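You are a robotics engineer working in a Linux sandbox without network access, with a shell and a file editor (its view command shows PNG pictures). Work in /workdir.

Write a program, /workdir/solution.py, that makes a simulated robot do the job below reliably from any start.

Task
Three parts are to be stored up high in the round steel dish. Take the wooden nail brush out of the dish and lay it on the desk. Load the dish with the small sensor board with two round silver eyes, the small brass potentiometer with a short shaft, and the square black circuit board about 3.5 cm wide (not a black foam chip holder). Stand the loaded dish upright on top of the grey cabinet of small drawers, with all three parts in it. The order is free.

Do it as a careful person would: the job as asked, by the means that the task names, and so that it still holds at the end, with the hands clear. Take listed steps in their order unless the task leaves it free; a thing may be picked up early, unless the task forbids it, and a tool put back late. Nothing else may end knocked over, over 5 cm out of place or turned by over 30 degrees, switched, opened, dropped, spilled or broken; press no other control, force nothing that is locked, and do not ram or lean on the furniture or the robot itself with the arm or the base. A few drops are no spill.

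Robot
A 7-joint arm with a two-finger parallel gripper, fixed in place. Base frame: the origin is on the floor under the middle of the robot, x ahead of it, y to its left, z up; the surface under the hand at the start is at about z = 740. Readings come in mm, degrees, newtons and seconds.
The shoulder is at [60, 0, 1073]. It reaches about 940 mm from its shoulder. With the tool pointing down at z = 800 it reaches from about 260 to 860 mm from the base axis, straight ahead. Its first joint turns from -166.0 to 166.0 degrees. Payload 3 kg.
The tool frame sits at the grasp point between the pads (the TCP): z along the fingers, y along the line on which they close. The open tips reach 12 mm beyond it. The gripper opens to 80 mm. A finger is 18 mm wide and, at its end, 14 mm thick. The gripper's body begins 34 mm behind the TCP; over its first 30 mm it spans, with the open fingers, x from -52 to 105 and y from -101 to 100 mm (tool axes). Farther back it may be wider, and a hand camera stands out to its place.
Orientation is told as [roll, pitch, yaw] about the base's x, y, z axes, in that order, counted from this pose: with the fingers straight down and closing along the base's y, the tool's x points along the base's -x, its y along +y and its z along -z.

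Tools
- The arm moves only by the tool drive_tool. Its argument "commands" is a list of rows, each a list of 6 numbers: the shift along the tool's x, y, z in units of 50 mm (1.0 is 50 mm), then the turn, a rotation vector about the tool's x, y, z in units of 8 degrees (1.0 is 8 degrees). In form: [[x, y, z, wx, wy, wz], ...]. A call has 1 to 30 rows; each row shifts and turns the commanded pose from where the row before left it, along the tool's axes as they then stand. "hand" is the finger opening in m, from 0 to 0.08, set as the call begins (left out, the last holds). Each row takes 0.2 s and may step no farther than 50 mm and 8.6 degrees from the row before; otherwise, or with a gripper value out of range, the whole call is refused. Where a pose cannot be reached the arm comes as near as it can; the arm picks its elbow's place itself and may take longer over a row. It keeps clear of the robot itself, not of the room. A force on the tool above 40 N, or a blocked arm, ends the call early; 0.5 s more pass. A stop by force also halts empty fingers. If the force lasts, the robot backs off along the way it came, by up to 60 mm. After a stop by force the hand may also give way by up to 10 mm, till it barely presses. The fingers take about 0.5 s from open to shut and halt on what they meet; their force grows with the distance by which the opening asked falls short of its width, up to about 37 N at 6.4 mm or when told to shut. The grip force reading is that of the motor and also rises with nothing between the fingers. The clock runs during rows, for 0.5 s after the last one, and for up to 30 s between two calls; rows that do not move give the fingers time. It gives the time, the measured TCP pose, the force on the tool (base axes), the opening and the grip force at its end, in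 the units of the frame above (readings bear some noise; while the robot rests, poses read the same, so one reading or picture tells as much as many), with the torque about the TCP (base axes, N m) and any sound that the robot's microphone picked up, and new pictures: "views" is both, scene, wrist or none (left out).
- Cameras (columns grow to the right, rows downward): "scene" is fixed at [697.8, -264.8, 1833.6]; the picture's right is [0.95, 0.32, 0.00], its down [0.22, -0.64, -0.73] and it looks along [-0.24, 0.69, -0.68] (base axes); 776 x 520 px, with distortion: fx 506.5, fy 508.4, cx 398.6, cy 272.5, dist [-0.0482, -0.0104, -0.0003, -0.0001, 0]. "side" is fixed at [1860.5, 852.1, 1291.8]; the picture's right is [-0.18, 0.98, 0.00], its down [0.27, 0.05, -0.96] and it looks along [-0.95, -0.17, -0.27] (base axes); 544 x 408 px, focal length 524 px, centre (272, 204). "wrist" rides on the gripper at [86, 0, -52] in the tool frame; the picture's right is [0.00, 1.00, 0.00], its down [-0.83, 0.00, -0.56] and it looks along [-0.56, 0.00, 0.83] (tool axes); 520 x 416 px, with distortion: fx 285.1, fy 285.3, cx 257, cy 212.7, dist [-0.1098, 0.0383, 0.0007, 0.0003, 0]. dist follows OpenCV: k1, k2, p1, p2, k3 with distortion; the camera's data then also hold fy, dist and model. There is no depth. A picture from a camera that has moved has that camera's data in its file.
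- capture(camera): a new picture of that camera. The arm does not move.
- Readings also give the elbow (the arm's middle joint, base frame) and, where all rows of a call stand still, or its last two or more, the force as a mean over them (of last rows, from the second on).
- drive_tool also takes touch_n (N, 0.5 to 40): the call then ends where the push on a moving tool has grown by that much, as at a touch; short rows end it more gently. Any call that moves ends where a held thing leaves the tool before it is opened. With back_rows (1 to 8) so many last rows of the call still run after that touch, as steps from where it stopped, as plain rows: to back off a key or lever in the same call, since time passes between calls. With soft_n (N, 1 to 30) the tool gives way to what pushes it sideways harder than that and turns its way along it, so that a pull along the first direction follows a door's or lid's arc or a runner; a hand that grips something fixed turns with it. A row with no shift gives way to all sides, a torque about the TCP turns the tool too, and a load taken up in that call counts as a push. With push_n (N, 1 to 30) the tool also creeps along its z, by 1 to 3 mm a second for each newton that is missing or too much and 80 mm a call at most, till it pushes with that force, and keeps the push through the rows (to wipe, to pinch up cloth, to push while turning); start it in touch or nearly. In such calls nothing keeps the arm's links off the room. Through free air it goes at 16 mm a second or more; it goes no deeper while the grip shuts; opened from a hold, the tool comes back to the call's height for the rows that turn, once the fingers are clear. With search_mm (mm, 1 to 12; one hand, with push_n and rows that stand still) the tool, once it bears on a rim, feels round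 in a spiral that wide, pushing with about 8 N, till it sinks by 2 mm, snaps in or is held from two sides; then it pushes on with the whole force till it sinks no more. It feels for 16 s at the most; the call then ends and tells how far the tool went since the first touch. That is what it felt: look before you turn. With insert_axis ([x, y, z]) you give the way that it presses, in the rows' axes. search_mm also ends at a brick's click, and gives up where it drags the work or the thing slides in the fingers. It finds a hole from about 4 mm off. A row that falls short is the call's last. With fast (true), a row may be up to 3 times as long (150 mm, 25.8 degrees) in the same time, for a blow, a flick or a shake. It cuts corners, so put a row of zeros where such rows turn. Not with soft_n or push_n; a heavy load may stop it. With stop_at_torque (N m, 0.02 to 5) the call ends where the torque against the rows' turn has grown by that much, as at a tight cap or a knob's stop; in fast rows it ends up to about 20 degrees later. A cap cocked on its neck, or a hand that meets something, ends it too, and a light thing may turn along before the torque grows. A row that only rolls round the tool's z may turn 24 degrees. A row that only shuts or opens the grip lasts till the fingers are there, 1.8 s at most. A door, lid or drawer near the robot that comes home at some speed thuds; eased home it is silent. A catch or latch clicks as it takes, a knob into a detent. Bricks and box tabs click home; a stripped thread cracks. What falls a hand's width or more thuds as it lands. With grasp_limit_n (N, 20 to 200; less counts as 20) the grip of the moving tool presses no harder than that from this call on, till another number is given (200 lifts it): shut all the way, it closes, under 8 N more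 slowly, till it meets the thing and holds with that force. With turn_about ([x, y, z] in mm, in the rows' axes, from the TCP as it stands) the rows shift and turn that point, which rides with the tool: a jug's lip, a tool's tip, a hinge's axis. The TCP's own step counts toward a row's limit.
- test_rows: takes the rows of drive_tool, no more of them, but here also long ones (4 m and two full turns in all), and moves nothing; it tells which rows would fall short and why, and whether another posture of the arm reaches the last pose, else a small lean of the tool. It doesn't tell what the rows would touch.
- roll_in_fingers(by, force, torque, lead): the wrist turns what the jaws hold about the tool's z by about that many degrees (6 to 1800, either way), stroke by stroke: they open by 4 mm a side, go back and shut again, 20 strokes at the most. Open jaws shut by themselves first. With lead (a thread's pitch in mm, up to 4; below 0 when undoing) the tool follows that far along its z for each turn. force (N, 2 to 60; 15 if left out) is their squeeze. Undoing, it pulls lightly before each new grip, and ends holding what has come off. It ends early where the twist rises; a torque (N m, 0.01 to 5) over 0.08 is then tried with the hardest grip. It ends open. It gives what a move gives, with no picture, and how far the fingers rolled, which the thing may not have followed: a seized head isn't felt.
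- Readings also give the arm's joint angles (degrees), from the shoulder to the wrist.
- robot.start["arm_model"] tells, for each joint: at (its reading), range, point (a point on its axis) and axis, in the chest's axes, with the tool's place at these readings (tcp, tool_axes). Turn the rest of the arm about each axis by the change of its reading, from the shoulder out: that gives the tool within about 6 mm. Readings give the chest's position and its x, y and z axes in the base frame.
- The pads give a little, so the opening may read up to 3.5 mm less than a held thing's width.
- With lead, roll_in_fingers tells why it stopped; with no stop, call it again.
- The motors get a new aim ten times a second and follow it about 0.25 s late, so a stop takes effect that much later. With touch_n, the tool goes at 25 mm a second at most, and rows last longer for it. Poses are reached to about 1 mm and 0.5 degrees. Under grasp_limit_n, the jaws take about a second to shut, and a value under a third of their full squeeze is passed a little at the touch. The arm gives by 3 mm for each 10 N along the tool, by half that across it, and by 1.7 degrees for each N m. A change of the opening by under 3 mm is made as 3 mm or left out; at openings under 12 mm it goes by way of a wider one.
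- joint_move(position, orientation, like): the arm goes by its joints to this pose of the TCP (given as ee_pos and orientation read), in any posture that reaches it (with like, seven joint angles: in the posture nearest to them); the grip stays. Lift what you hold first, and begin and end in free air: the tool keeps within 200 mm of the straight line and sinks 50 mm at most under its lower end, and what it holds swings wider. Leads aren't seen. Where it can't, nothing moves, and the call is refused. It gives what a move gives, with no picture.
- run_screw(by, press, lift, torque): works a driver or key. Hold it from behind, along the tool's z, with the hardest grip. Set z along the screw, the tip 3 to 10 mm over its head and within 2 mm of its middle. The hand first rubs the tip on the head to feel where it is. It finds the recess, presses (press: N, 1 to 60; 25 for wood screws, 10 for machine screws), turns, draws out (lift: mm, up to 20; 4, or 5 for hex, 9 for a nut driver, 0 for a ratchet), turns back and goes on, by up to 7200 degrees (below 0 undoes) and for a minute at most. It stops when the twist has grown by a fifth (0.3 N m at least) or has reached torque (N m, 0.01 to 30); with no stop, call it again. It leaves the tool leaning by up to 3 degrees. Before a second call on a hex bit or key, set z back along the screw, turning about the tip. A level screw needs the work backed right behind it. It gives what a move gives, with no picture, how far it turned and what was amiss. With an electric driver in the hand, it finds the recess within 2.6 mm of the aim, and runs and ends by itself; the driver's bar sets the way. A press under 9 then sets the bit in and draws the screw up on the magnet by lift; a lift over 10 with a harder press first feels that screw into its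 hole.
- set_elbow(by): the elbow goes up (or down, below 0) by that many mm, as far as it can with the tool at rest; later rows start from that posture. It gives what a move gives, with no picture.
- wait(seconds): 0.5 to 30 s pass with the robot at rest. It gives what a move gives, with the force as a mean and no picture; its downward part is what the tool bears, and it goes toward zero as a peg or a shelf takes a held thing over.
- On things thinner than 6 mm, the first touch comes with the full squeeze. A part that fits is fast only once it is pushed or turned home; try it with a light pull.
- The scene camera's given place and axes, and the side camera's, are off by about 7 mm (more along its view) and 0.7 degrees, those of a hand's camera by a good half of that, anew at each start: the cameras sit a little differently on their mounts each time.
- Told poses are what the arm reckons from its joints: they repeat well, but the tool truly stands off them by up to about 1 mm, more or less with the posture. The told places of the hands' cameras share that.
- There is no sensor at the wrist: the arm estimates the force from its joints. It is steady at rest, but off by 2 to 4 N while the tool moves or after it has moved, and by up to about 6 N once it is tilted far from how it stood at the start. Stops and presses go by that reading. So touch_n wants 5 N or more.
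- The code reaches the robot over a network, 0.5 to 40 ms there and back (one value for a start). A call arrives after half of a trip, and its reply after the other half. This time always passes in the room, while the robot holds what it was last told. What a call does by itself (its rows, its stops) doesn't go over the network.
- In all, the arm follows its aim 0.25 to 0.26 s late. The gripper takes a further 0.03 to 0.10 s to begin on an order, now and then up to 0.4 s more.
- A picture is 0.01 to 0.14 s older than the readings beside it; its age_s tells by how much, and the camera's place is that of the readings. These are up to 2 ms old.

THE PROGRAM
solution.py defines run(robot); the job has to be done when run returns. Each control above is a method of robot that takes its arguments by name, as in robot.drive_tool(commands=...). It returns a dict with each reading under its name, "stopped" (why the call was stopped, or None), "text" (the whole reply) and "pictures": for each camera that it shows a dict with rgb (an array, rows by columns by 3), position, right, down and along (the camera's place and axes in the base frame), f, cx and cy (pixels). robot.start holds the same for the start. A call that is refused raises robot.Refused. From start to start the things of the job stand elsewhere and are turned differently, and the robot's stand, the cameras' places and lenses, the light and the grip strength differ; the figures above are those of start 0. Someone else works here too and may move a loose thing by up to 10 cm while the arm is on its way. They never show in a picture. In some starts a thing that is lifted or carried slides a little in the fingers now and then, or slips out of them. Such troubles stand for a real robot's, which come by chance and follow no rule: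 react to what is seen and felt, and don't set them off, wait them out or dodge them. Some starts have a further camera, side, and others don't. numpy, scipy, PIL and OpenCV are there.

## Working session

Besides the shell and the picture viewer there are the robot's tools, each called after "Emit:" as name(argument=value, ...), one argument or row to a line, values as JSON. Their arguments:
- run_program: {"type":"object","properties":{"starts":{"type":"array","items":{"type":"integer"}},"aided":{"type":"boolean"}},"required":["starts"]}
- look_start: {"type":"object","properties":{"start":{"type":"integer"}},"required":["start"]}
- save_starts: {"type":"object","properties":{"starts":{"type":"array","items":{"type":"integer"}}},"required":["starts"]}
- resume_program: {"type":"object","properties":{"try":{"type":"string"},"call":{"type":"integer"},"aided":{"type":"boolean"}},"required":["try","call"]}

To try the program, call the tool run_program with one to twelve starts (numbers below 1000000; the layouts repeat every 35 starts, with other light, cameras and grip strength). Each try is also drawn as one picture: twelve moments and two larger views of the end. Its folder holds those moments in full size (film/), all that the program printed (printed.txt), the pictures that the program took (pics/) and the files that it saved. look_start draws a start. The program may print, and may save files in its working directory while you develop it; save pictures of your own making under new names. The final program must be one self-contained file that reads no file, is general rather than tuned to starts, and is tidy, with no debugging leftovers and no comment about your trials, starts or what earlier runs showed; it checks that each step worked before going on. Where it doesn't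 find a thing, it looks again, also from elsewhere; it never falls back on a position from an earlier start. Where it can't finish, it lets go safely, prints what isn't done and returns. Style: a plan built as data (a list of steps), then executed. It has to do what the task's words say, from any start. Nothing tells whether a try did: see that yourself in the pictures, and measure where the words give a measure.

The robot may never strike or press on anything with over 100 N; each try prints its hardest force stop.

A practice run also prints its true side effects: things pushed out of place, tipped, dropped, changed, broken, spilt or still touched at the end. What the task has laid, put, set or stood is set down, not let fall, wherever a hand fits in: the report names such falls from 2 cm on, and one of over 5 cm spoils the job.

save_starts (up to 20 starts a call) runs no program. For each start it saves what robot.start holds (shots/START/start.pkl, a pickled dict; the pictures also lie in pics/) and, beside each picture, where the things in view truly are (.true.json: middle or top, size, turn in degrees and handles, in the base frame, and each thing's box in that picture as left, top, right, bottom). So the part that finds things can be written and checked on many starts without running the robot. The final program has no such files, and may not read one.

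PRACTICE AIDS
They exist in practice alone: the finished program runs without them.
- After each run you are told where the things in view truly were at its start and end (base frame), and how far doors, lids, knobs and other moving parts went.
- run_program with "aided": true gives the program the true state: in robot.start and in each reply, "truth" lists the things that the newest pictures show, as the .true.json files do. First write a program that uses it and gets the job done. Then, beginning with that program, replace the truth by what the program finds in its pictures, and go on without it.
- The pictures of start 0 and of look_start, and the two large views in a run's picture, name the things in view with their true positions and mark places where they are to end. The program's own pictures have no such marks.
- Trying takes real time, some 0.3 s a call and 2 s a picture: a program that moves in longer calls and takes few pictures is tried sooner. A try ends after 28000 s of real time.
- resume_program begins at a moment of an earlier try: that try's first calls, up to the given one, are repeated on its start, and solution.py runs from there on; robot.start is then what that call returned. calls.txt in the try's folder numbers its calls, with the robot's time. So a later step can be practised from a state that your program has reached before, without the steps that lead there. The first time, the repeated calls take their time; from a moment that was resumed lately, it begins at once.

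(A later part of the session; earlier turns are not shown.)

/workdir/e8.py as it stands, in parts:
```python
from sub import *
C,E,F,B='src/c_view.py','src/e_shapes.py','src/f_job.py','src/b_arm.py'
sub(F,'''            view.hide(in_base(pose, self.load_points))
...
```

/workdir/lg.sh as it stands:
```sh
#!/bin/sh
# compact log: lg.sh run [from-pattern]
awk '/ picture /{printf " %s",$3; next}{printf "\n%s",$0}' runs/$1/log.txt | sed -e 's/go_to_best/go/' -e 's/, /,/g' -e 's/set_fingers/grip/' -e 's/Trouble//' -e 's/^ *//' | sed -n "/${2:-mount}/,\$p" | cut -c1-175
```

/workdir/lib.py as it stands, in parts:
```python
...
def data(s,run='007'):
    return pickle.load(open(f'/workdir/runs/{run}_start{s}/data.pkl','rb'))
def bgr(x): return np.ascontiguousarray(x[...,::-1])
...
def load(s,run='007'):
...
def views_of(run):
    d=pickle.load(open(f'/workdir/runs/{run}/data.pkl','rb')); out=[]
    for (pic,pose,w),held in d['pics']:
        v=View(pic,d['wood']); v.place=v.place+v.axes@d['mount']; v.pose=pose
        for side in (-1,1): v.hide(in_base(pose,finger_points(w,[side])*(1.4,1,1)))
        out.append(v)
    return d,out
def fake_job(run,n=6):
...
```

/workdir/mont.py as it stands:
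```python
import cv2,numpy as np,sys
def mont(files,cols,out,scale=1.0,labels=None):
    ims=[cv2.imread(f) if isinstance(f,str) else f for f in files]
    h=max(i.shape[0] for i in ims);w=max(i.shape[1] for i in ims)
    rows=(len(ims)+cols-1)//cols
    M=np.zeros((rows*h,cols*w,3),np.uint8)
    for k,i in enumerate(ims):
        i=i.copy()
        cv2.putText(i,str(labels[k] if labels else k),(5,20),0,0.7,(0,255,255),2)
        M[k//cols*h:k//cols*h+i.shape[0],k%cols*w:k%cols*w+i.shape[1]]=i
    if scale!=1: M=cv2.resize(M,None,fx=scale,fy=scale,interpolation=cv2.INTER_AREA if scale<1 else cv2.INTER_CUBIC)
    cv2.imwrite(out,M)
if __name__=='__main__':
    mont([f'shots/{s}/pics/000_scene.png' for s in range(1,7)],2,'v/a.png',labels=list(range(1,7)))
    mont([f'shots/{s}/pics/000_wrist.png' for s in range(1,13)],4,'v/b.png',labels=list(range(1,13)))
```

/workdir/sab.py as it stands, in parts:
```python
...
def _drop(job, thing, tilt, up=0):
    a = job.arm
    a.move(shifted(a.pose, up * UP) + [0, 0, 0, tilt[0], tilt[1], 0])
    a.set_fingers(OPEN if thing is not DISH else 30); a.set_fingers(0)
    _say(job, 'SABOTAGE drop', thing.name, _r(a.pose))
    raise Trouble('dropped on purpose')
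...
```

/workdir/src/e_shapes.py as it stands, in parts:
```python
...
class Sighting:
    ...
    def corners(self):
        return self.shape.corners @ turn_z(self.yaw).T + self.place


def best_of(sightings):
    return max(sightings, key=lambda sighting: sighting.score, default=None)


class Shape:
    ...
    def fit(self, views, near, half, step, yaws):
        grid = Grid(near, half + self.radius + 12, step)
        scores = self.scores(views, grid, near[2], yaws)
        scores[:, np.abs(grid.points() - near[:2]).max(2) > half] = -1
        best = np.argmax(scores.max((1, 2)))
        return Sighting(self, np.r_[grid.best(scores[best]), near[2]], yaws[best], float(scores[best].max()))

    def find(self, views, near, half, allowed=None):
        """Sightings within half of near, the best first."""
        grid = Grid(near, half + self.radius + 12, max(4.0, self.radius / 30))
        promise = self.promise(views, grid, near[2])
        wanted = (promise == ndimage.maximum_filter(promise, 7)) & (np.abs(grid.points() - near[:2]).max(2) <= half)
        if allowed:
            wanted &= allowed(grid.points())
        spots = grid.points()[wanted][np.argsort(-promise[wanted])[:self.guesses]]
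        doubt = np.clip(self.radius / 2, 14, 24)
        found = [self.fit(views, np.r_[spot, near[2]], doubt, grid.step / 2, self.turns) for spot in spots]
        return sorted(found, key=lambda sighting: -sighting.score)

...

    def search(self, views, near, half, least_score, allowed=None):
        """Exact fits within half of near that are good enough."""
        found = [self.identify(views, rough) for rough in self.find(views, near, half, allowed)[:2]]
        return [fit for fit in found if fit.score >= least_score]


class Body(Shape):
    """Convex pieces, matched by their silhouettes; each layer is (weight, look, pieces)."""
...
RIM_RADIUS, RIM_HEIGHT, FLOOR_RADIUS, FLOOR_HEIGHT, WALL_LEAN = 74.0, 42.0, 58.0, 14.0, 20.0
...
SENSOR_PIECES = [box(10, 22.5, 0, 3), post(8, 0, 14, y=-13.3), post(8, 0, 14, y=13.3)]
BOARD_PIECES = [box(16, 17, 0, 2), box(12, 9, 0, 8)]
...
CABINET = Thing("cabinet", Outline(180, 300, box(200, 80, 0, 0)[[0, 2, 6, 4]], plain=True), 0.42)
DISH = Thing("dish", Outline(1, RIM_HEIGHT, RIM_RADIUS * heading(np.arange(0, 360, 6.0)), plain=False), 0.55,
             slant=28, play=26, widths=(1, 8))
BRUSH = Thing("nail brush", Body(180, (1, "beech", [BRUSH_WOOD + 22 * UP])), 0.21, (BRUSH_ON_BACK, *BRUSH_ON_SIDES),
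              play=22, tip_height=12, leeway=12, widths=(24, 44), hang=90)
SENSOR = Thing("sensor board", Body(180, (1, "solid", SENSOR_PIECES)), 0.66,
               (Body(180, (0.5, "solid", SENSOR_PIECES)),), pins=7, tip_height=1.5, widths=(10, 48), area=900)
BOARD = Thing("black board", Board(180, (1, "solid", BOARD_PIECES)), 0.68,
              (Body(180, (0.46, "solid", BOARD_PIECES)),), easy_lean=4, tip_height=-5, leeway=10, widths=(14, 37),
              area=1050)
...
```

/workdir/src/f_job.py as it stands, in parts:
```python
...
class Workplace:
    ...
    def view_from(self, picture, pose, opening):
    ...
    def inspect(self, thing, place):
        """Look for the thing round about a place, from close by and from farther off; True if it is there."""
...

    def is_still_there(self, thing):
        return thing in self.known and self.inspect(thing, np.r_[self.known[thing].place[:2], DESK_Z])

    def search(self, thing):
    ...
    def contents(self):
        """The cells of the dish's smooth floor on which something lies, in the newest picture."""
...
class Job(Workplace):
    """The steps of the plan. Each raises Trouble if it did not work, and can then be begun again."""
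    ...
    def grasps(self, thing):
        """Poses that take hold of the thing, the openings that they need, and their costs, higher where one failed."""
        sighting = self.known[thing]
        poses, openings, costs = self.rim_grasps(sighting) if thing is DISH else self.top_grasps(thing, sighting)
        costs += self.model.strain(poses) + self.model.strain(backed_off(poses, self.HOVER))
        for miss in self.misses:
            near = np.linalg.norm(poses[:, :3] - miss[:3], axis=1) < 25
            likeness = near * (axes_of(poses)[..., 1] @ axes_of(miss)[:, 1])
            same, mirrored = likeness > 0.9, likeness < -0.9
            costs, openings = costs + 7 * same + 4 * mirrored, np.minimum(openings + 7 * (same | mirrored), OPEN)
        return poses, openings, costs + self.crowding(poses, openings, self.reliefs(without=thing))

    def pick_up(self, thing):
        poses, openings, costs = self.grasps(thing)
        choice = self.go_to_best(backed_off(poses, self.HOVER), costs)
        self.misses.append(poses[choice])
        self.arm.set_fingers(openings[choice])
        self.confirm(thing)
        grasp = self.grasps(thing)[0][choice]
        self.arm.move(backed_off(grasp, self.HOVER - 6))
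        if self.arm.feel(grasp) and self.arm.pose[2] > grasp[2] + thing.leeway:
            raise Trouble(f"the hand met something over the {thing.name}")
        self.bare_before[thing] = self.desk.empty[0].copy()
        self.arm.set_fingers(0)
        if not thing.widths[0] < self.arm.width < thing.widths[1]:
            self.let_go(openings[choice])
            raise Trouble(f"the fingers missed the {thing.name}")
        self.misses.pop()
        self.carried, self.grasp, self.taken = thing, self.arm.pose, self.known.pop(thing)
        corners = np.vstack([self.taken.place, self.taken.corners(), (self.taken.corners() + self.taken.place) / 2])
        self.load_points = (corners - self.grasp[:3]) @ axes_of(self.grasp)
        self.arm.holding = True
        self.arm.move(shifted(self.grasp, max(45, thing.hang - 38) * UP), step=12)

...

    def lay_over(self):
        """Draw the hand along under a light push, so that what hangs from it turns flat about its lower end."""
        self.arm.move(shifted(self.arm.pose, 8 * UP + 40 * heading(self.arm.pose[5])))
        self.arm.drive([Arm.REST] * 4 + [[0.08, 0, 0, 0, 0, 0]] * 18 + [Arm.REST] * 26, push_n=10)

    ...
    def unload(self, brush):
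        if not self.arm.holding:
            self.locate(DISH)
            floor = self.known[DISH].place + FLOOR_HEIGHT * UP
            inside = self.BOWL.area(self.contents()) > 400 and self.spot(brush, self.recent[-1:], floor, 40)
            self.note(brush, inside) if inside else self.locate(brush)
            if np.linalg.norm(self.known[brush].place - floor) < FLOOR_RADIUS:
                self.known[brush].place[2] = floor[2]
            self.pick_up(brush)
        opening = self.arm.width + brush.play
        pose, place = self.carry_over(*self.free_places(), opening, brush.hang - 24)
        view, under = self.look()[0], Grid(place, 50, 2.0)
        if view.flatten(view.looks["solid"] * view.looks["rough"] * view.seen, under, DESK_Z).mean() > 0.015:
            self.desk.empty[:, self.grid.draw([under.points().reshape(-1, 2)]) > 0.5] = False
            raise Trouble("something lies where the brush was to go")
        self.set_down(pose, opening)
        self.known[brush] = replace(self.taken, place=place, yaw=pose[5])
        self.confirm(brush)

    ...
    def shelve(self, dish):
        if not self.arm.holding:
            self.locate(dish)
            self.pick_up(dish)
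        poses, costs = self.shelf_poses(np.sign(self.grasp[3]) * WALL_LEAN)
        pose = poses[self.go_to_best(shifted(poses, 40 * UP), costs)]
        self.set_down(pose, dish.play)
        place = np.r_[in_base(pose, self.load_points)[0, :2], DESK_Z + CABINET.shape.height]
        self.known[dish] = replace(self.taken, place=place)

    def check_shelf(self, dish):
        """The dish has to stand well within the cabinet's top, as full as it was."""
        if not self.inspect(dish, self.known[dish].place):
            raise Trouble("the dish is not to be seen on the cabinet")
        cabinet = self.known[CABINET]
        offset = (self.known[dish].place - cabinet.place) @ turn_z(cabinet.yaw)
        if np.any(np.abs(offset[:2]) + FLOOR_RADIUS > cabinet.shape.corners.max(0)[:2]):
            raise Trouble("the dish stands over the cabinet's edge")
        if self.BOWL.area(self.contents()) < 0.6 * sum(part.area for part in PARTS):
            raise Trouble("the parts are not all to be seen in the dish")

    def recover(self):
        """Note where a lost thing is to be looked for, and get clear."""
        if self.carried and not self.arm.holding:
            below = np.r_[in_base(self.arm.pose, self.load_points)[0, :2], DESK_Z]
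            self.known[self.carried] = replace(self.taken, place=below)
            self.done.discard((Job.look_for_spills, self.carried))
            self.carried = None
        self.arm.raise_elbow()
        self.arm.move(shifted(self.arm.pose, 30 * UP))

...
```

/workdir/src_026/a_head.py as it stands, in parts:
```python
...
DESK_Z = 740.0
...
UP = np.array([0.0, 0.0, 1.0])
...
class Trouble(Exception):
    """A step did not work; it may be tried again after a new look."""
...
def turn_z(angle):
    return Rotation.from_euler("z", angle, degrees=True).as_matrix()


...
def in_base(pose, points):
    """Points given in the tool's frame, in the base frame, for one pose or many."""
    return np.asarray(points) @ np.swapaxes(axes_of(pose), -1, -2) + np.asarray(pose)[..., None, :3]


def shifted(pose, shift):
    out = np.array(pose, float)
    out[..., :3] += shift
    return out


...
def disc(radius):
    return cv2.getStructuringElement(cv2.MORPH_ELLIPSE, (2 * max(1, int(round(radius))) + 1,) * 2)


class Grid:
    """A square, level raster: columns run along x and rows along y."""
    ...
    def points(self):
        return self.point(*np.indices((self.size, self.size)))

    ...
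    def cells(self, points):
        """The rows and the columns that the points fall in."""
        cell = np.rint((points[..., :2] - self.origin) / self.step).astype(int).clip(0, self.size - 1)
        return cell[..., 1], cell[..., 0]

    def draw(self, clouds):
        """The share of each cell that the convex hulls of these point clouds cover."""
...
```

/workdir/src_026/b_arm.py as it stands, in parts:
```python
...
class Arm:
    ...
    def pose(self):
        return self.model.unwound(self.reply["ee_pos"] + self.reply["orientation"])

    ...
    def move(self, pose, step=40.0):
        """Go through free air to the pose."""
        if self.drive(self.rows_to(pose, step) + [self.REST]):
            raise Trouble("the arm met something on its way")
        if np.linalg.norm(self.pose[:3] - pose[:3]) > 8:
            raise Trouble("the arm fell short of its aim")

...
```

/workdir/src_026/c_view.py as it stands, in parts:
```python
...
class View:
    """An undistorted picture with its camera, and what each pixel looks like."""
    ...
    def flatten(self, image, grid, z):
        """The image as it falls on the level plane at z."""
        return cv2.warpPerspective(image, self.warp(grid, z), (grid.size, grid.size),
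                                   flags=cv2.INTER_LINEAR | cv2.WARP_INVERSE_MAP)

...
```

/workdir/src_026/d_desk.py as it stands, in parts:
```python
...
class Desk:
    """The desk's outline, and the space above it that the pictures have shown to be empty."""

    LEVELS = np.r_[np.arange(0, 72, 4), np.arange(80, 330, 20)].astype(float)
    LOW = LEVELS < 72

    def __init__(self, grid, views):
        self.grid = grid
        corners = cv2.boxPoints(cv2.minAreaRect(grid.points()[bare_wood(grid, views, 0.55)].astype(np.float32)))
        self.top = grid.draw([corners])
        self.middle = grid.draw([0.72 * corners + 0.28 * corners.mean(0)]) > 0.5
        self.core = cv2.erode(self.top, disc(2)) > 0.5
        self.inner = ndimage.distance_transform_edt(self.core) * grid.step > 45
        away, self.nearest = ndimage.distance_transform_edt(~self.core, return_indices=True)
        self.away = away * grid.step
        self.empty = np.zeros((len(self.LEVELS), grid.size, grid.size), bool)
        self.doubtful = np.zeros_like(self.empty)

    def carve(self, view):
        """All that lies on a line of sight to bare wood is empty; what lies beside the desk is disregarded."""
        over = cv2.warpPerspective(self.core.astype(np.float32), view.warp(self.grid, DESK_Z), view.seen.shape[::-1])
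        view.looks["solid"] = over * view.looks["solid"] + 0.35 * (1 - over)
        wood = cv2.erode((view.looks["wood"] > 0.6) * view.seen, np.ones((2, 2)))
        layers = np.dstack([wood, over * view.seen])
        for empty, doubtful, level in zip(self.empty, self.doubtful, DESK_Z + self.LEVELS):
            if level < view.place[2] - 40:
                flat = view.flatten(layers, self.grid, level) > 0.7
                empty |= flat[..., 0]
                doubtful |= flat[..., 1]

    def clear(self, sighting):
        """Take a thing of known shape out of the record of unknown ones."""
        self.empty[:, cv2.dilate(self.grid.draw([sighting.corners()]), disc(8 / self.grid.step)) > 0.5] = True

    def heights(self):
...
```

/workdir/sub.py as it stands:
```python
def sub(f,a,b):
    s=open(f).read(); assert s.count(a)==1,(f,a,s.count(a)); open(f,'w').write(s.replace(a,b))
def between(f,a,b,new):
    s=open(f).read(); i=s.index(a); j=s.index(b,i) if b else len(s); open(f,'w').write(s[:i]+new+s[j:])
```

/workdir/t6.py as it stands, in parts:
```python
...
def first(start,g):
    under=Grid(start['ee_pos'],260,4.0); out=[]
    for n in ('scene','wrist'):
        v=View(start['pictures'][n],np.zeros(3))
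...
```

```bash
cd /workdir; python - <<'EOF'
from sub import sub
f='src/d_desk.py'
sub(f,'''    """The desk's outline, and the space above it that the pictures have shown to be empty."""''','''    """The desk's outline, where it is bare, and the space above it that the pictures have shown to be empty."""''')
sub(f,'''        self.doubtful = np.zeros_like(self.empty)
''','''        self.doubtful, self.bare = np.zeros_like(self.empty), np.zeros_like(self.core)
''')
sub(f,'''        layers = np.dstack([wood, over * view.seen])
''','''        self.bare |= ndimage.binary_erosion(view.flatten(wood, self.grid, DESK_Z + 4) > 0.7, disc(2))
        layers = np.dstack([wood, over * view.seen])
''')
sub(f,'''        self.empty[:, cv2.dilate(self.grid.draw([sighting.corners()]), disc(8 / self.grid.step)) > 0.5] = True
''','''        footprint = self.grid.draw([sighting.corners()])
        self.empty[:, cv2.dilate(footprint, disc(2)) > 0.5] = True
        self.bare |= cv2.dilate(footprint, disc(4)) > 0.5
''')
f='src/f_job.py'
sub(f,'self.desk.empty[0].copy()','self.desk.bare.copy()')
sub(f,'''        """Poses that take hold of the thing, the openings that they need, and their costs, higher where one failed."""''','''        """Poses that take hold of the thing, the openings that they need, and their costs, high after a failure."""''')
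f='src/e_shapes.py'
sub(f,'(Body(180, (0.5, "solid", SENSOR_PIECES)),)','(Body(180, (0.46, "solid", SENSOR_PIECES)),)')
sub(f,'(Body(180, (0.46, "solid", BOARD_PIECES)),)','(Body(180, (0.4, "solid", BOARD_PIECES)),)')
EOF
cat > t20.py <<'EOF'
from lib import *
L=[]
for run,n,pts in (('029_start125',33,[(738,530),(738,572),(-40,639),(52,640),(73,580)]),('026_start105',33,[(657,545),(820,529),(736,528)])):
    G,j,d=fake_job(run,6)
    for p,h in d['pics'][6:n]:
        if not h: j.desk.carve(j.view_from(*p))
    g=j.grid
    tot=sum(v.flatten(v.rgb*v.seen[...,None],g,744) for v in j.overview); cnt=sum(v.flatten(v.seen,g,744) for v in j.overview)
    a=bgr((tot/np.maximum(cnt,1)[...,None]).astype(np.uint8))
    b=np.dstack([j.desk.empty[0]*120,j.desk.bare*255,j.desk.empty[0]*120]).astype(np.uint8)
    for p in pts:
        c=g.cells(np.array(p,float)); print(run,p,j.desk.empty[0][c],j.desk.bare[c]); b[c[0]-1:c[0]+2,c[1]-1:c[1]+2]=(0,0,255)
    (r0,r1),(c0,c1)=g.cells(np.array([[-250,200.],[1000,800.]]))
    L+= [a[r0:r1,c0:c1],b[r0:r1,c0:c1]]
mont(L,2,'v/a.png',2.0)
EOF
python t20.py
```

```text
029_start125 (738, 530) False False
029_start125 (738, 572) True False
029_start125 (-40, 639) False False
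029_start125 (52, 640) True False
029_start125 (73, 580) True True
026_start105 (657, 545) False False
026_start105 (820, 529) False False
026_start105 (736, 528) True False
```

View /workdir/v/a.png

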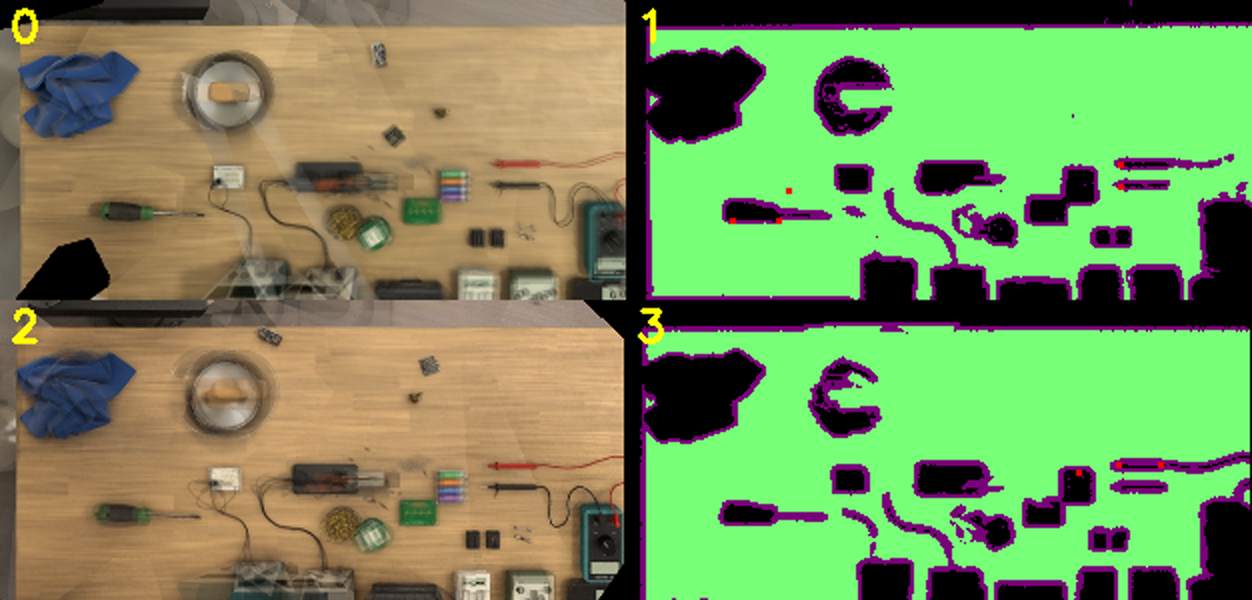

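```bash
cd /workdir; python - <<'EOF'
from sub import sub
f='src/e_shapes.py'
sub(f,'''    def find(self, views, near, half, allowed=None):
        """Sightings within half of near, the best first."""''','''    def find(self, views, near, half, allowed):
        """Sightings at allowed places within half of near, the best first."""''')
sub(f,'''        if allowed:
            wanted &= allowed(grid.points())
''','''        wanted &= allowed(grid.points())
''')
sub(f,'''    def search(self, views, near, half, least_score, allowed=None):
        """Exact fits within half of near that are good enough."""''','''    def search(self, views, near, half, least_score, allowed=lambda points: True):
        """Exact fits at allowed places within half of near that are good enough."""''')
sub(f,'if fit.score >= least_score]','if fit.score >= least_score and allowed(fit.place)]')
EOF
./mk.sh debug.py; for s in 115 120 122; do ./lg.sh 029_start$s "spot nail" | grep -v "^[0-9.]* go \[" | grep -B4 -A3 "no longer" | cut -c1-140; echo; done
```

```text
1241 solution.py
112.2 contents 2276 new 2276
112.2 spot nail brush None
115.8 spot nail brush ([221,415,740],7,0.35)
121.4 grip 58 -> 57.4 #16
121.4 confirm RAISED ('the nail brush is no longer where it was') [222,416,837,0,0,7] [59,10,9,148,-4,22,65] None
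127.7 spot dish ([198,389,740],0,0.8)
127.7 contents 2364 new 2364
127.7 spot nail brush None

102.8 feel False at [202.8,389.8,778.3] aim [202.8,390.1,778.0] F [-0.1,-0.3,1.9] w 58.0
104.1 grip 0 -> 35.7
117.0 feel True at [411.4,375.7,780.9] aim [412.0,375.6,752.3] F [-2.0,-0.3,2.9] w 34.9
119.3 grip 58 -> 58.0 #15
121.1 confirm RAISED ('the nail brush is no longer where it was') [412,376,840,0,0,180] [37,18,9,134,-7,28,-128] None
127.7 spot dish ([202,392,740],0,0.78)
127.7 contents 0 new 0
131.1 spot nail brush ([367,378,740],-2,0.28)
--
179.1 confirm nail brush [-0.5,0.8,0.0] ([412,377,740],-1,0.34)
179.1 guesses sensor board [[620,360],[222,552],[180,552],[678,318]]
185.7 spot sensor board ([613,359,740],141,0.89)
195.2 grip 61 -> 60.5 #23
195.2 confirm RAISED ('the sensor board is no longer where it was') [613,359,812,0,0,140] [23,40,11,101,-11,40,-101] None
199.6 spot sensor board ([559,357,740],135,0.89)
202.1 spot sensor board ([560,358,740],135,0.89)
207.5 grip 61 -> 60.5 #26
```

```bash
cd /workdir; ./lg.sh 029_start115 "spot nail" | head -26 | cut -c1-140; cat > t21.py <<'EOF'
from lib import *
d,vs=views_of('029_start115')
L=[]
for i in (14,15,16,17):
    v=vs[i]; L.append(bgr(v.rgb))
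    for z in (754,740):
        print(i,z,[(lambda s: s and (s.place[:2].round().tolist(),round(s.yaw),round(s.score,2)))(best_of(sh.search([v],np.array([200,390.,z]),40,0))) for sh in (BRUSH.shape,)+BRUSH.fallen])
mont(L,4,'v/a.png',0.6)
EOF
python t21.py
```

```text
87.9 spot nail brush ([200,390,754],0,0.66)
92.9 go [200,389,836,0,0,0] cost 0.7 q [53,7,16,154,-5,20,74]
94.2 grip 58 -> 58.1 #13
94.2 confirm nail brush [-0.8,0.0,0.0] ([199,390,754],0,0.42)
102.3 feel False at [199.5,389.7,778.8] aim [199.3,389.8,778.0] F [0.3,0.1,2.4] w 58.1
103.6 grip 0 -> 35.6
105.4 route_to via [[201,396,861],[671,381,861]]
108.5 STOP drive_tool {} | stopped in row 3: the held thing left the tool; the commanded pose is now the measured one | 
108.5 move RAISED ('it slipped out of the fingers') [202,396,861,0,0,0] [52,3,17,152,-3,25,72] stopped in row 3: the held thing left the too
108.5 go RAISED ('it slipped out of the fingers') [202,396,861,0,0,0] [52,3,17,152,-3,25,72] stopped in row 3: the held thing left the tool;
112.2 go [149,394,967,0,6,-1] cost 0.0 q [57,-16,19,151,15,46,66] #14
112.2 spot dish ([198,389,740],0,0.79)
112.2 contents 2276 new 2276
112.2 spot nail brush None
115.8 go [267,392,933,0,24,-2] cost 0.2 q [49,2,7,138,24,57,41] #15
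115.8 spot nail brush ([221,415,740],7,0.35)
119.8 go [221,416,837,0,0,7] cost 7.6 q [59,10,9,148,-4,22,65]
121.4 grip 58 -> 57.4 #16
121.4 confirm RAISED ('the nail brush is no longer where it was') [222,416,837,0,0,7] [59,10,9,148,-4,22,65] None
127.7 go [147,390,967,0,6,-2] cost 0.1 q [65,-16,11,153,13,45,68] #17
127.7 spot dish ([198,389,740],0,0.8)
127.7 contents 2364 new 2364
127.7 spot nail brush None
131.2 go [287,411,932,0,24,-3] cost 0.2 q [56,6,-1,133,24,58,42] #18
131.2 spot nail brush ([208,407,740],-3,0.37)
139.5 go [208,408,836,0,0,177] cost 10.5 q [53,9,16,150,-8,21,-101]
14 754 [None, None, None, None]
14 740 [None, None, ([208.0, 406.0], -2, 0.45), ([214.0, 421.0], -2, 0.37)]
15 754 [([213.0, 414.0], 7, 0.36), None, None, None]
15 740 [None, None, None, None]
16 754 [([232.0, 422.0], 142, 0.25), ([206.0, 396.0], -8, 0.34), ([242.0, 434.0], 132, 0.33), ([211.0, 419.0], -2, 0.35)]
16 740 [([208.0, 409.0], 168, 0.27), ([205.0, 397.0], -2, 0.33), ([208.0, 404.0], -3, 0.44), ([208.0, 404.0], 176, 0.42)]
17 754 [None, None, None, None]
17 740 [None, None, ([213.0, 406.0], -2, 0.46), ([215.0, 421.0], -2, 0.37)]
```

View /workdir/v/a.png

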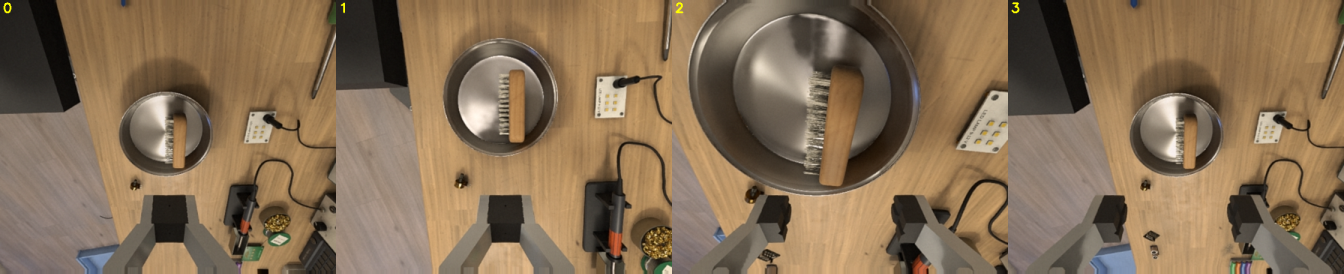

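```bash
cd /workdir; python - <<'EOF'
from sub import sub
f='src/e_shapes.py'
sub(f,'''        wanted = (promise == ndimage.maximum_filter(promise, 7)) & (np.abs(grid.points() - near[:2]).max(2) <= half)
        wanted &= allowed(grid.points())
''','''        wanted = promise == ndimage.maximum_filter(promise, 7)
        wanted[grid.cells(near)] = True
        wanted &= (np.abs(grid.points() - near[:2]).max(2) <= half) & allowed(grid.points())
''')
EOF
python t21.py | grep 754; cat > t22.py <<'EOF'
from lib import *
B=Grid((0,0),100,2.0)
for run in sorted(glob.glob('runs/02[789]_*')):
    d=pickle.load(open(run+'/data.pkl','rb')); out=[]
    for i,r in enumerate([r for r in d['rec'] if r[0]=='cover']):
        out.append(str(r[3].sum()*4))
        if i==0:
            v=View(d['pics'][r[1]][0][0],d['wood']); v.place=v.place+v.axes@d['mount']
            s=best_of(BRUSH.shape.search([v],r[2]+14*UP,40,0)); out.append(f'brush {s and round(s.score,2)}')
    print(run[5:],' '.join(out[:12]))
EOF
python t22.py; grep -h "contents" runs/02[89]_*/log.txt | awk '{printf "%s ",$NF}'
```

```text
14 754 [([210.0, 414.0], 9, 0.31), ([197.0, 395.0], 0, 0.36), ([212.0, 405.0], 0, 0.49), ([204.0, 405.0], 176, 0.44)]
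15 754 [([213.0, 414.0], 7, 0.36), ([211.0, 394.0], 0, 0.39), ([210.0, 404.0], -2, 0.64), ([210.0, 404.0], 176, 0.62)]
16 754 [([208.0, 413.0], 10, 0.3), ([206.0, 396.0], -8, 0.34), ([208.0, 404.0], -2, 0.52), ([208.0, 403.0], 176, 0.48)]
17 754 [([210.0, 416.0], 5, 0.31), ([200.0, 395.0], 0, 0.36), ([212.0, 405.0], 0, 0.5), ([212.0, 404.0], 176, 0.47)]
027_start111 1312 brush 0.21
027_start112 1784 brush 0.42 0 220 212 0 0 328 1580 1772 1400 1600
027_start28 1652 brush 0.39 0 300 188 112 0 900 1576 1836 1740 1612
028_start111 1688 brush 0.54 1456 3420 4308 3972
028_start113 1060 brush 0.75 1320 3132 3480 3372
028_start114 708 brush 0.76 1524 3200 3740 3692
028_start115 1588 brush 0.66 2180
028_start116 1404 brush 0.7 1480 3648 4244 3448
028_start117 1800 brush 0.64 2160 3300 3484 3272
028_start118 1508 brush 0.67 1616 3332 3636 4172
028_start119 1876 brush 0.71 1744 3296 3884 3400
029_start115 1528 brush 0.66 2276 2364 1528 3172 4244 3660
029_start120 1772 brush 0.69 0 1600 3520 3524 3708
029_start121 1340 brush 0.67 1840 3288 3660 3772
029_start122 1024 brush 0.72 544 140 0 1488 3396 3460 3396
029_start123 1976 brush 0.71 1656 3572 4052 3900
029_start124 1436 brush 0.71 1568 3512 3908 4016
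029_start125 1824 brush 0.66 2904 2168 3792 4012 2156 0 2152 3952 3660 3724
029_start126 1608 brush 0.7 1576 3252 3632 3616
029_start127 1444 brush 0.72 2144 2968 4000 2840
029_start128 1952 brush 0.65 1516 3276 3716 3520
1688 1456 1760 604 356 1060 1320 1488 616 1644 708 1524 1544 604 560 1588 2180 1404 1480 1872 700 600 1800 2160 1528 276 584 1508 1616 1652 348 1100 1876 1744 1640 604 516 1528 2276 2364 1528 1412 788 220 1772 0 1600 1688 568 344 1340 1840 1552 412 652 1024 544 140 0 1488 1748 464 712 1976 1656 1804 700 492 1436 1568 1804 464 288 1824 2904 2168 1692 588 0 0 2152 0 1480 0 516 0 1608 1576 1512 556 900 1444 2144 1304 680 524 1952 1516 1768 436 1256 
```

```bash
cd /workdir; ./lg.sh 029_start122 "spot nail" | grep -v "^[0-9.]* \(go\|route_to\|STOP\) " | head -34 | cut -c1-110; ./lg.sh 029_start121 "guesses black" | grep -v "^[0-9.]* \(go\|route_to\|STOP\) " | head -24 | cut -c1-110
```

```text
91.2 spot nail brush ([200,389,754],0,0.72)
97.9 grip 58 -> 58.0 #13
97.9 confirm nail brush [1.6,0.8,0.0] ([202,390,754],0,0.66)
106.1 feel False at [202.1,389.7,778.3] aim [201.6,389.8,778.0] F [-0.3,0.0,2.6] w 58.0
107.4 grip 0 -> 35.6
112.5 move RAISED ('it slipped out of the fingers') [204,395,860,0,0,180] [42,4,28,153,-5,24,-106] stopped in 
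115.9 spot dish ([197,391,740],0,0.74)
115.9 contents 544 new 544
115.9 spot nail brush ([206,402,754],14,0.72)
123.0 grip 58 -> 57.6 #15
123.0 confirm nail brush [0.8,0.8,0.0] ([207,403,754],14,0.65)
132.5 feel False at [207.4,403.8,778.1] aim [207.0,403.0,778.0] F [0.3,0.5,2.0] w 57.6
133.8 grip 0 -> 35.6
143.4 move RAISED ('it slipped out of the fingers') [516,390,830,0,0,194] [25,31,16,116,-14,35,-144] stopped i
149.0 spot dish ([198,391,740],0,0.78)
149.0 contents 140 new 140
154.2 spot nail brush ([496,402,740],14,0.35)
163.6 grip 58 -> 57.6 #18
163.6 confirm nail brush [1.6,0.8,0.0] ([498,402,740],14,0.35)
173.0 feel False at [497.0,402.9,764.2] aim [497.5,402.3,764.0] F [0.1,-0.6,2.7] w 57.6
174.3 grip 0 -> 35.6
176.0 move RAISED ('it slipped out of the fingers') [497,403,817,0,0,194] [21,33,22,117,-21,34,-137] stopped i
181.7 spot dish ([200,390,740],0,0.74)
181.7 contents 0 new 0
186.0 spot nail brush ([495,402,740],12,0.37)
194.8 grip 58 -> 58.0 #21
194.8 confirm nail brush [2.8,0.8,0.0] ([498,403,740],12,0.35)
204.4 feel False at [498.0,403.5,764.3] aim [497.6,402.7,764.0] F [-0.4,1.4,1.6] w 58.0
205.7 grip 0 -> 35.6
219.1 feel True at [555.8,425.1,764.4] aim [556.4,424.8,752.2] F [0.8,1.0,2.8] w 35.6
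221.3 grip 58 -> 57.6 #23
223.1 confirm nail brush [-0.4,0.8,0.0] ([556,425,740],192,0.33)
223.1 guesses sensor board [[482,280],[222,554],[178,554],[694,676]]
228.6 spot sensor board ([481,281,740],75,0.86)
179.1 guesses black board [[740,678],[700,678],[590,414],[-34,620]]
188.9 spot black board None
193.6 spot black board None
197.7 spot black board None
202.6 spot black board None
208.2 spot black board ([587,415,740],161,0.89)
213.7 grip 50 -> 49.9 #25
213.7 confirm black board [0.0,0.0,0.0] ([587,415,740],161,0.84)
221.8 feel True at [587.1,415.3,752.2] aim [587.3,414.8,747.0] F [-0.9,-0.2,2.0] w 50.0
223.1 grip 0 -> 32.9
229.0 move RAISED ('it slipped out of the fingers') [485,442,804,0,0,181] [37,35,9,113,-10,33,-128] stopped in
233.8 spot black board ([520,437,740],-3,0.91)
240.8 grip 57 -> 56.8 #27
240.8 confirm black board [-1.3,-0.7,0.0] ([519,436,740],-3,0.84)
248.9 feel True at [525.2,434.8,752.1] aim [524.4,434.6,747.0] F [-2.4,-0.7,2.4] w 56.6
250.2 grip 0 -> 33.0
256.4 move RAISED ('it slipped out of the fingers') [353,445,814,0,0,98] [61,24,-4,130,3,26,-44] stopped in ro
260.2 spot black board ([375,450,740],105,0.88)
266.1 grip 50 -> 49.4 #29
266.1 confirm black board [-0.7,0.7,0.0] ([375,450,740],105,0.85)
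274.5 feel True at [375.2,450.4,752.1] aim [374.5,450.3,747.0] F [-1.6,-0.2,0.1] w 49.4
275.8 grip 0 -> 32.9
282.7 confirm dish [2.0,2.0,0.0] ([202,393,740],-18,0.48)
290.1 feel True at [218.2,416.4,766.1] aim [218.2,416.9,754.1] F [-0.5,-2.2,1.8] w 32.9
```

```bash
cd /workdir; cat > t22.py <<'EOF'
from lib import *
for run in ['runs/027_start112','runs/027_start28','runs/029_start120','runs/029_start122','runs/028_start116','runs/028_start113','runs/029_start127']:
    d=pickle.load(open(run+'/data.pkl','rb')); out=[]
    for i,r in enumerate([r for r in d['rec'] if r[0]=='cover'][:6]):
        v=View(d['pics'][r[1]][0][0],d['wood']); v.place=v.place+v.axes@d['mount']
        s=[best_of(sh.search([v],r[2]+14*UP,40,-1)) for sh in (BRUSH.shape,)+BRUSH.fallen]
        out.append(f'{r[3].sum()*4}:'+'/'.join('%d'%(100*x.score) for x in s))
        if r[3].sum()*4>2500: break
    print(run[5:],' '.join(out[:12]))
EOF
python t22.py
```

```text
027_start112 1784:42/18/28/24 0:0/1/0/0 220:0/10/7/5 212:0/11/6/6 0:0/18/8/6 0:0/19/7/8
027_start28 1652:38/17/23/24 0:0/2/0/0 300:0/9/4/5 188:0/8/3/7 112:0/5/5/7 0:0/16/1/7
029_start120 1772:69/25/49/46 0:0/3/1/7 1600:0/37/11/8 3520:1/35/11/11
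029_start122 1024:72/18/47/44 544:71/15/38/37 140:0/17/2/8 0:0/6/2/6 1488:0/37/12/12 3396:0/33/11/13
028_start116 1404:70/23/47/42 1480:0/36/13/11 3648:0/36/12/12
028_start113 1060:75/15/45/41 1320:0/38/8/9 3132:0/32/10/10
029_start127 1444:72/22/48/43 2144:0/35/13/13 2968:0/36/11/11
```

```bash
cd /workdir; python - <<'EOF'
from sub import sub
f='src/f_job.py'
sub(f,'''    def is_still_there(self, thing):
        return thing in self.known and self.inspect(thing, np.r_[self.known[thing].place[:2], DESK_Z])
''','''    def room_on_cabinet(self, place):
        """How far the place lies within the edge of the cabinet's top."""
        cabinet = self.known[CABINET]
        return (cabinet.shape.corners.max(0) - np.abs((place - cabinet.place) @ turn_z(cabinet.yaw)))[:2].min()

    def ground(self, place):
        """The point under the place, on the cabinet or else on the desk."""
        return np.r_[place[:2], DESK_Z + CABINET.shape.height * (self.room_on_cabinet(place) > 0)]

    def is_still_there(self, thing):
        return thing in self.known and self.inspect(thing, self.ground(self.known[thing].place))
''')
sub(f,'''        place = np.r_[in_base(pose, self.load_points)[0, :2], DESK_Z + CABINET.shape.height]
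        self.known[dish] = replace(self.taken, place=place)
''','''        self.known[dish] = self.left_under(pose)
''')
sub(f,'''        if not self.inspect(dish, self.known[dish].place):
            raise Trouble("the dish is not to be seen on the cabinet")
        cabinet = self.known[CABINET]
        offset = (self.known[dish].place - cabinet.place) @ turn_z(cabinet.yaw)
        if np.any(np.abs(offset[:2]) + FLOOR_RADIUS > cabinet.shape.corners.max(0)[:2]):
            raise Trouble("the dish stands over the cabinet's edge")
''','''        if not self.is_still_there(dish):
            raise Trouble("the dish is not to be seen on the cabinet")
        if self.room_on_cabinet(self.known[dish].place) < FLOOR_RADIUS:
            self.done.discard((Job.shelve, dish))
            raise Trouble("the dish stands over the cabinet's edge")
''')
sub(f,'''            below = np.r_[in_base(self.arm.pose, self.load_points)[0, :2], DESK_Z]
            self.known[self.carried] = replace(self.taken, place=below)
''','''            self.known[self.carried] = self.left_under(self.arm.pose)
''')
sub(f,'''    def lay_over(self):''','''    def left_under(self, pose):
        """Where the thing that was last held is to be expected, if it left the hand at this pose."""
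        place = self.ground(in_base(pose, self.load_points)[0])
        return replace(self.taken, place=place, yaw=self.taken.yaw + pose[5] - self.grasp[5])

    def lay_over(self):''')
sub(f,'''        self.known[brush] = replace(self.taken, place=place, yaw=pose[5])
''','''        self.known[brush] = self.left_under(pose)
''')
sub(f,'self.contents()) > 400','self.contents()) > 300')
EOF
cat sab.py mks.sh
```

```text
# ---- development only: mishaps of my own making, to exercise the recovery
_pick = Job.pick_up
_seen = set()
def _drop(job, thing, tilt, up=0):
    a = job.arm
    a.move(shifted(a.pose, up * UP) + [0, 0, 0, tilt[0], tilt[1], 0])
    a.set_fingers(OPEN if thing is not DISH else 30); a.set_fingers(0)
    _say(job, 'SABOTAGE drop', thing.name, _r(a.pose))
    raise Trouble('dropped on purpose')
def _pick2(job, thing):
    rng = np.random.default_rng(int(abs(job.robot.start['ee_pos'][0]) * 10) + len(_seen))
    mode = MODES.get(thing.name) if thing not in _seen else None
    if mode == 'hang':
        top = Job.top_grasps
        def off(thing, s):
            p, o, c = top(thing, s); p[:, :3] += axes_of(p)[..., 0] * 30; return p, o, c
        Job.top_grasps = staticmethod(off)
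    try: _pick(job, thing)
    finally:
        if mode == 'hang': Job.top_grasps = staticmethod(top)
    _seen.add(thing)
    if mode == 'hang':
        a = job.arm; w = a.width
        a.drive([Arm.REST] * 8, hand=(w + 0.6) / 1000); a.drive([Arm.REST] * 4, hand=0.0)
        job.load_points = job.load_points - [job.load_points[0, 0], 0, 0]
        _say(job, 'SABOTAGE hang', a.width); job.picture()
    if mode == 'drop':
        _drop(job, thing, rng.uniform(-35, 35, 2) * (1, 0.3) if thing is not DISH else (0, 0), 10 if thing in PARTS else 0)
    if mode == 'away':
        job.carry_over(*job.free_places(), 60, 100); _drop(job, thing, (rng.choice([-40, 40]), 0))
Job.pick_up = _pick2
#!/bin/sh
cd /workdir; (cat src/[a-z]_*.py debug.py sab.py; echo "MODES = $1") > solution.py; python -c "import solution" && wc -l solution.py
```

```bash
cd /workdir; cat >> sab.py <<'EOF'
_set = Job.set_down
def _set2(job, pose, opening):
    if job.carried is DISH and MODES.get('dish') == 'shelf':
        MODES['dish'] = None
        job.arm.move(shifted(pose, 18 * UP)); _drop(job, DISH, (0, 0))
    _set(job, pose, opening)
Job.set_down = _set2
EOF
./mks.sh "{'dish':'shelf'}"
```

```text
1293 solution.py
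```

Emit:
run_program(
  starts=[128,119],
)

```text
start 128: the program ran to its end; ended at 1129 s after 877 calls; force stops 0; side effects: none; picture: runs/030_start128/film.png
truly, at the start (base frame, mm): nail brush middle [390.0, -250.0, 771.0], turned -90.0 degrees; electronics desk top [500.0, -530.0, 740.0], turned -90.0 degrees; distance sensor middle [300.0, -429.0, 747.0], turned 103.0 degrees; parts dish top [390.0, -250.0, 754.0], turned -90.0 degrees; brass potentiometer middle [382.0, -678.0, 748.0], turned -64.0 degrees; stepper driver board middle [485.0, -542.0, 744.0], turned -125.0 degrees; steel parts dish middle [390.0, -250.0, 761.0], turned -90.0 degrees; small parts cabinet top top [885.0, -40.0, 1040.0], turned -90.0 degrees
truly, at the end (base frame, mm): nail brush middle [364.0, -562.0, 757.0], turned -90.0 degrees; electronics desk top [500.0, -530.0, 740.0], turned -90.0 degrees; distance sensor middle [885.0, -17.0, 1061.0], turned -65.0 degrees; parts dish top [864.0, -43.0, 1054.0], turned 109.0 degrees; brass potentiometer middle [852.0, -81.0, 1061.0], turned -10.0 degrees; stepper driver board middle [845.0, -17.0, 1058.0], turned 129.0 degrees; steel parts dish middle [864.0, -43.0, 1061.0], turned 109.0 degrees; small parts cabinet top top [885.0, -40.0, 1040.0], turned -90.0 degrees; driver chip middle [853.0, -17.0, 1061.0], turned 129.0 degrees; top second small parts cabinet drawer middle [880.0, 8.0, 988.0], slid to 0.0 (shut 0.0, open 125.0); top left small parts cabinet drawer middle [880.0, 105.0, 988.0], slid to 0.0 (shut 0.0, open 125.0); cross screwdriver middle [625.0, -100.0, 755.0], turned -86.0 degrees; second second small parts cabinet drawer middle [880.0, 8.0, 915.0], slid to 0.0 (shut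 0.0, open 125.0); second left small parts cabinet drawer middle [880.0, 105.0, 915.0], slid to 0.0 (shut 0.0, open 125.0); microfibre cloth middle [389.0, 57.0, 761.0], its own corners [[434.0, 161.0, 743.0], [470.0, 45.0, 743.0], [339.0, -72.0, 743.0], [389.0, 117.0, 804.0]], 28% lying open; top third small parts cabinet drawer middle [880.0, -89.0, 988.0], slid to 0.0 (shut 0.0, open 125.0)
truly, parts that move: top second small parts cabinet drawer slides from 0 (shut) to 125 (open) mm: 0 at the start, 0 to 0 on the way, 0 at the end; top left small parts cabinet drawer slides from 0 (shut) to 125 (open) mm: 0 at the start, 0 to 0 on the way, 0 at the end; top third small parts cabinet drawer slides from 0 (shut) to 125 (open) mm: 0 at the start, 0 to 0 on the way, 0 at the end; top right small parts cabinet drawer slides from 0 (shut) to 125 (open) mm: 0 at the start, 0 to 0 on the way, 0 at the end; second right small parts cabinet drawer slides from 0 (shut) to 125 (open) mm: 0 at the start, 0 to 0 on the way, 0 at the end; second third small parts cabinet drawer slides from 0 (shut) to 125 (open) mm: 0 at the start, 0 to 0 on the way, 0 at the end; supply power key slides from 0 (shut) to 2 (open) mm: -0 at the start, -0 to -0 on the way, -0 at the end; heat dial turns from 0 (shut) to 270 (open) degrees: 0 at the start, 0 to 0 on the way, 0 at the end
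Trying to stand the dish on the cabinet: dropped on purpose.
Trying to see that nothing is spilt: the arm met something on its way.
Trying to see that nothing is spilt: the sensor board lies on the desk again.
Trying to put the sensor board in the dish: the sensor board is not to be seen.
Trying to put the sensor board in the dish: the sensor board is not to be seen.
Trying to put the sensor board in the dish: the sensor board is not to be seen.
Trying to see that nothing is spilt: the sensor board lies on the desk again.
Trying to put the sensor board in the dish: the sensor board is not to be seen.
Trying to put the sensor board in the dish: the sensor board is not to be seen.
Trying to put the sensor board in the dish: the sensor board is not to be seen.
Not done: put the sensor board in the dish; see that nothing is spilt; stand the dish on the cabinet; check the dish on the cabinet.

start 119: the program ran to its end; ended at 1284 s after 882 calls; force stops 0; side effects: steel parts dish was let fall 2 cm into its place; picture: runs/030_start119/film.png
truly, at the start (base frame, mm): nail brush middle [200.0, 390.0, 771.0], turned 0.0 degrees; electronics desk top [480.0, 500.0, 740.0], turned 0.0 degrees; distance sensor middle [619.0, 455.0, 747.0], turned 168.0 degrees; parts dish top [200.0, 390.0, 754.0], turned 0.0 degrees; brass potentiometer middle [497.0, 294.0, 748.0], turned -165.0 degrees; stepper driver board middle [604.0, 335.0, 744.0], turned -57.0 degrees; steel parts dish middle [200.0, 390.0, 761.0], turned 0.0 degrees; small parts cabinet top top [-10.0, 885.0, 1040.0], turned 0.0 degrees
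truly, at the end (base frame, mm): nail brush middle [412.0, 401.0, 757.0], turned 0.0 degrees; electronics desk top [480.0, 500.0, 740.0], turned 0.0 degrees; distance sensor middle [-12.0, 826.0, 1061.0], turned 142.0 degrees; parts dish top [9.0, 835.0, 1054.0], turned -109.0 degrees; brass potentiometer middle [18.0, 831.0, 1066.0], turned 75.0 degrees; stepper driver board middle [14.0, 864.0, 1058.0], turned -165.0 degrees; steel parts dish middle [9.0, 835.0, 1061.0], turned -109.0 degrees; small parts cabinet top top [-10.0, 885.0, 1040.0], turned 0.0 degrees; clogged carbon filter middle [560.0, 773.0, 829.0], turned 0.0 degrees; purple rechargeable cell middle [650.0, 591.0, 748.0], turned 0.0 degrees; blue rechargeable cell middle [650.0, 576.0, 748.0], turned 0.0 degrees; unmarked spare chip middle [695.0, 675.0, 750.0], turned 0.0 degrees; orange rechargeable cell middle [650.0, 561.0, 748.0], turned 0.0 degrees; green rechargeable cell middle [650.0, 546.0, 748.0], turned 0.0 degrees; chip carrier foam middle [695.0, 675.0, 744.0], turned 0.0 degrees; cell tray middle [650.0, 570.0, 744.0], turned 0.0 degrees
truly, parts that move: top second small parts cabinet drawer slides from 0 (shut) to 125 (open) mm: 0 at the start, 0 to 0 on the way, 0 at the end; top third small parts cabinet drawer slides from 0 (shut) to 125 (open) mm: 0 at the start, 0 to 0 on the way, 0 at the end; top left small parts cabinet drawer slides from 0 (shut) to 125 (open) mm: 0 at the start, 0 to 0 on the way, 0 at the end; second second small parts cabinet drawer slides from 0 (shut) to 125 (open) mm: 0 at the start, 0 to 0 on the way, 0 at the end; top right small parts cabinet drawer slides from 0 (shut) to 125 (open) mm: 0 at the start, 0 to 0 on the way, 0 at the end; second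 third small parts cabinet drawer slides from 0 (shut) to 125 (open) mm: 0 at the start, 0 to 0 on the way, 0 at the end; second left small parts cabinet drawer slides from 0 (shut) to 125 (open) mm: 0 at the start, 0 to 0 on the way, 0 at the end; supply power key slides from 0 (shut) to 2 (open) mm: -0 at the start, -0 to -0 on the way, -0 at the end
Trying to stand the dish on the cabinet: dropped on purpose.
Trying to see that nothing is spilt: the arm met something on its way.
Trying to see that nothing is spilt: the potentiometer lies on the desk again.
Trying to put the potentiometer in the dish: the potentiometer is not to be seen.
Trying to put the potentiometer in the dish: the potentiometer is not to be seen.
Trying to put the potentiometer in the dish: the potentiometer is not to be seen.
Trying to put the potentiometer in the dish: the potentiometer is not to be seen.
Trying to put the potentiometer in the dish: the potentiometer is not to be seen.
Trying to put the potentiometer in the dish: the potentiometer is not to be seen.
Trying to put the potentiometer in the dish: the potentiometer is not to be seen.
Not done: put the potentiometer in the dish; see that nothing is spilt; stand the dish on the cabinet; check the dish on the cabinet.
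```

```bash
cd /workdir; for s in 128 119; do ./lg.sh 030_start$s "SABOTAGE" | head -14 | cut -c1-170; echo; done
```

```text
313.3 SABOTAGE drop dish [830,-85,1092,20,0,-50]
315.9 STOP drive_tool {} | stopped in row 4: the held thing left the tool; the commanded pose is now the measured one | 
315.9 move RAISED ('the arm met something on its way') [822,-70,1169,14,-6,-35] [-8,36,1,56,10,77,26] stopped in row 4: the held thing left the tool; the commanded pose i
315.9 go RAISED ('the arm met something on its way') [822,-70,1169,14,-6,-35] [-8,36,1,56,10,77,26] stopped in row 4: the held thing left the tool; the commanded pose is 
319.6 go [802,-36,1273,0,-18,-3] cost 1.6 q [-4,29,2,53,-1,80,0] #32
319.6 spot dish ([865,-44,1040],0,0.65)
319.6 contents 3452 new 1720
323.3 go [689,64,1133,0,18,-11] cost 0.5 q [2,27,3,69,3,101,17] #33
327.6 go [424,96,1127,0,24,60] cost 0.4 q [10,-21,11,130,-11,89,-38] #34
331.6 go [694,-113,1132,0,18,7] cost 0.7 q [-7,31,-3,64,-4,103,-16] #35
334.3 go [702,-272,1127,0,24,61] cost 0.2 q [-15,30,-2,68,-22,87,-75] #36
339.2 go [442,-269,1127,0,24,-50] cost 0.3 q [-21,-1,-16,109,5,96,12] #37
344.7 go [654,-495,1127,0,24,63] cost 2.4 q [-31,46,-7,44,-19,86,-97] #38
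349.6 go [444,-497,1128,0,24,-37] cost 0.5 q [-39,34,-18,61,2,110,-19] #39

306.9 SABOTAGE drop dish [12,818,1093,20,0,20]
308.9 route_to via [[18,719,1263],[1,718,1263]]
310.6 STOP drive_tool {} | stopped in row 3: the held thing left the tool; the commanded pose is now the measured one | 
310.6 move RAISED ('the arm met something on its way') [14,763,1198,20,0,20] [87,29,7,66,2,67,73] stopped in row 3: the held thing left the tool; the commanded pose is no
310.6 go RAISED ('the arm met something on its way') [14,763,1198,20,0,20] [87,29,7,66,2,67,73] stopped in row 3: the held thing left the tool; the commanded pose is now 
312.5 route_to via [[17,719,1263],[1,718,1263]]
321.9 go [-4,783,1263,0,-24,95] cost 2.9 q [86,37,16,45,-11,75,3] #34
321.9 spot dish ([7,836,1040],-1,0.73)
326.2 go [43,742,1263,0,-24,112] cost 2.0 q [73,24,22,67,-1,68,-19] #35
326.2 spot dish ([8,836,1040],-1,0.65)
326.2 contents 3704 new 356
331.4 go [-90,500,1128,0,24,91] cost 0.3 q [81,10,26,96,2,98,16] #36
336.8 go [-183,659,1117,0,30,191] cost 1.8 q [108,36,16,62,-37,95,-67] #37
340.7 go [187,616,1120,0,24,97] cost 1.3 q [81,32,0,63,-7,107,-17] #38
```

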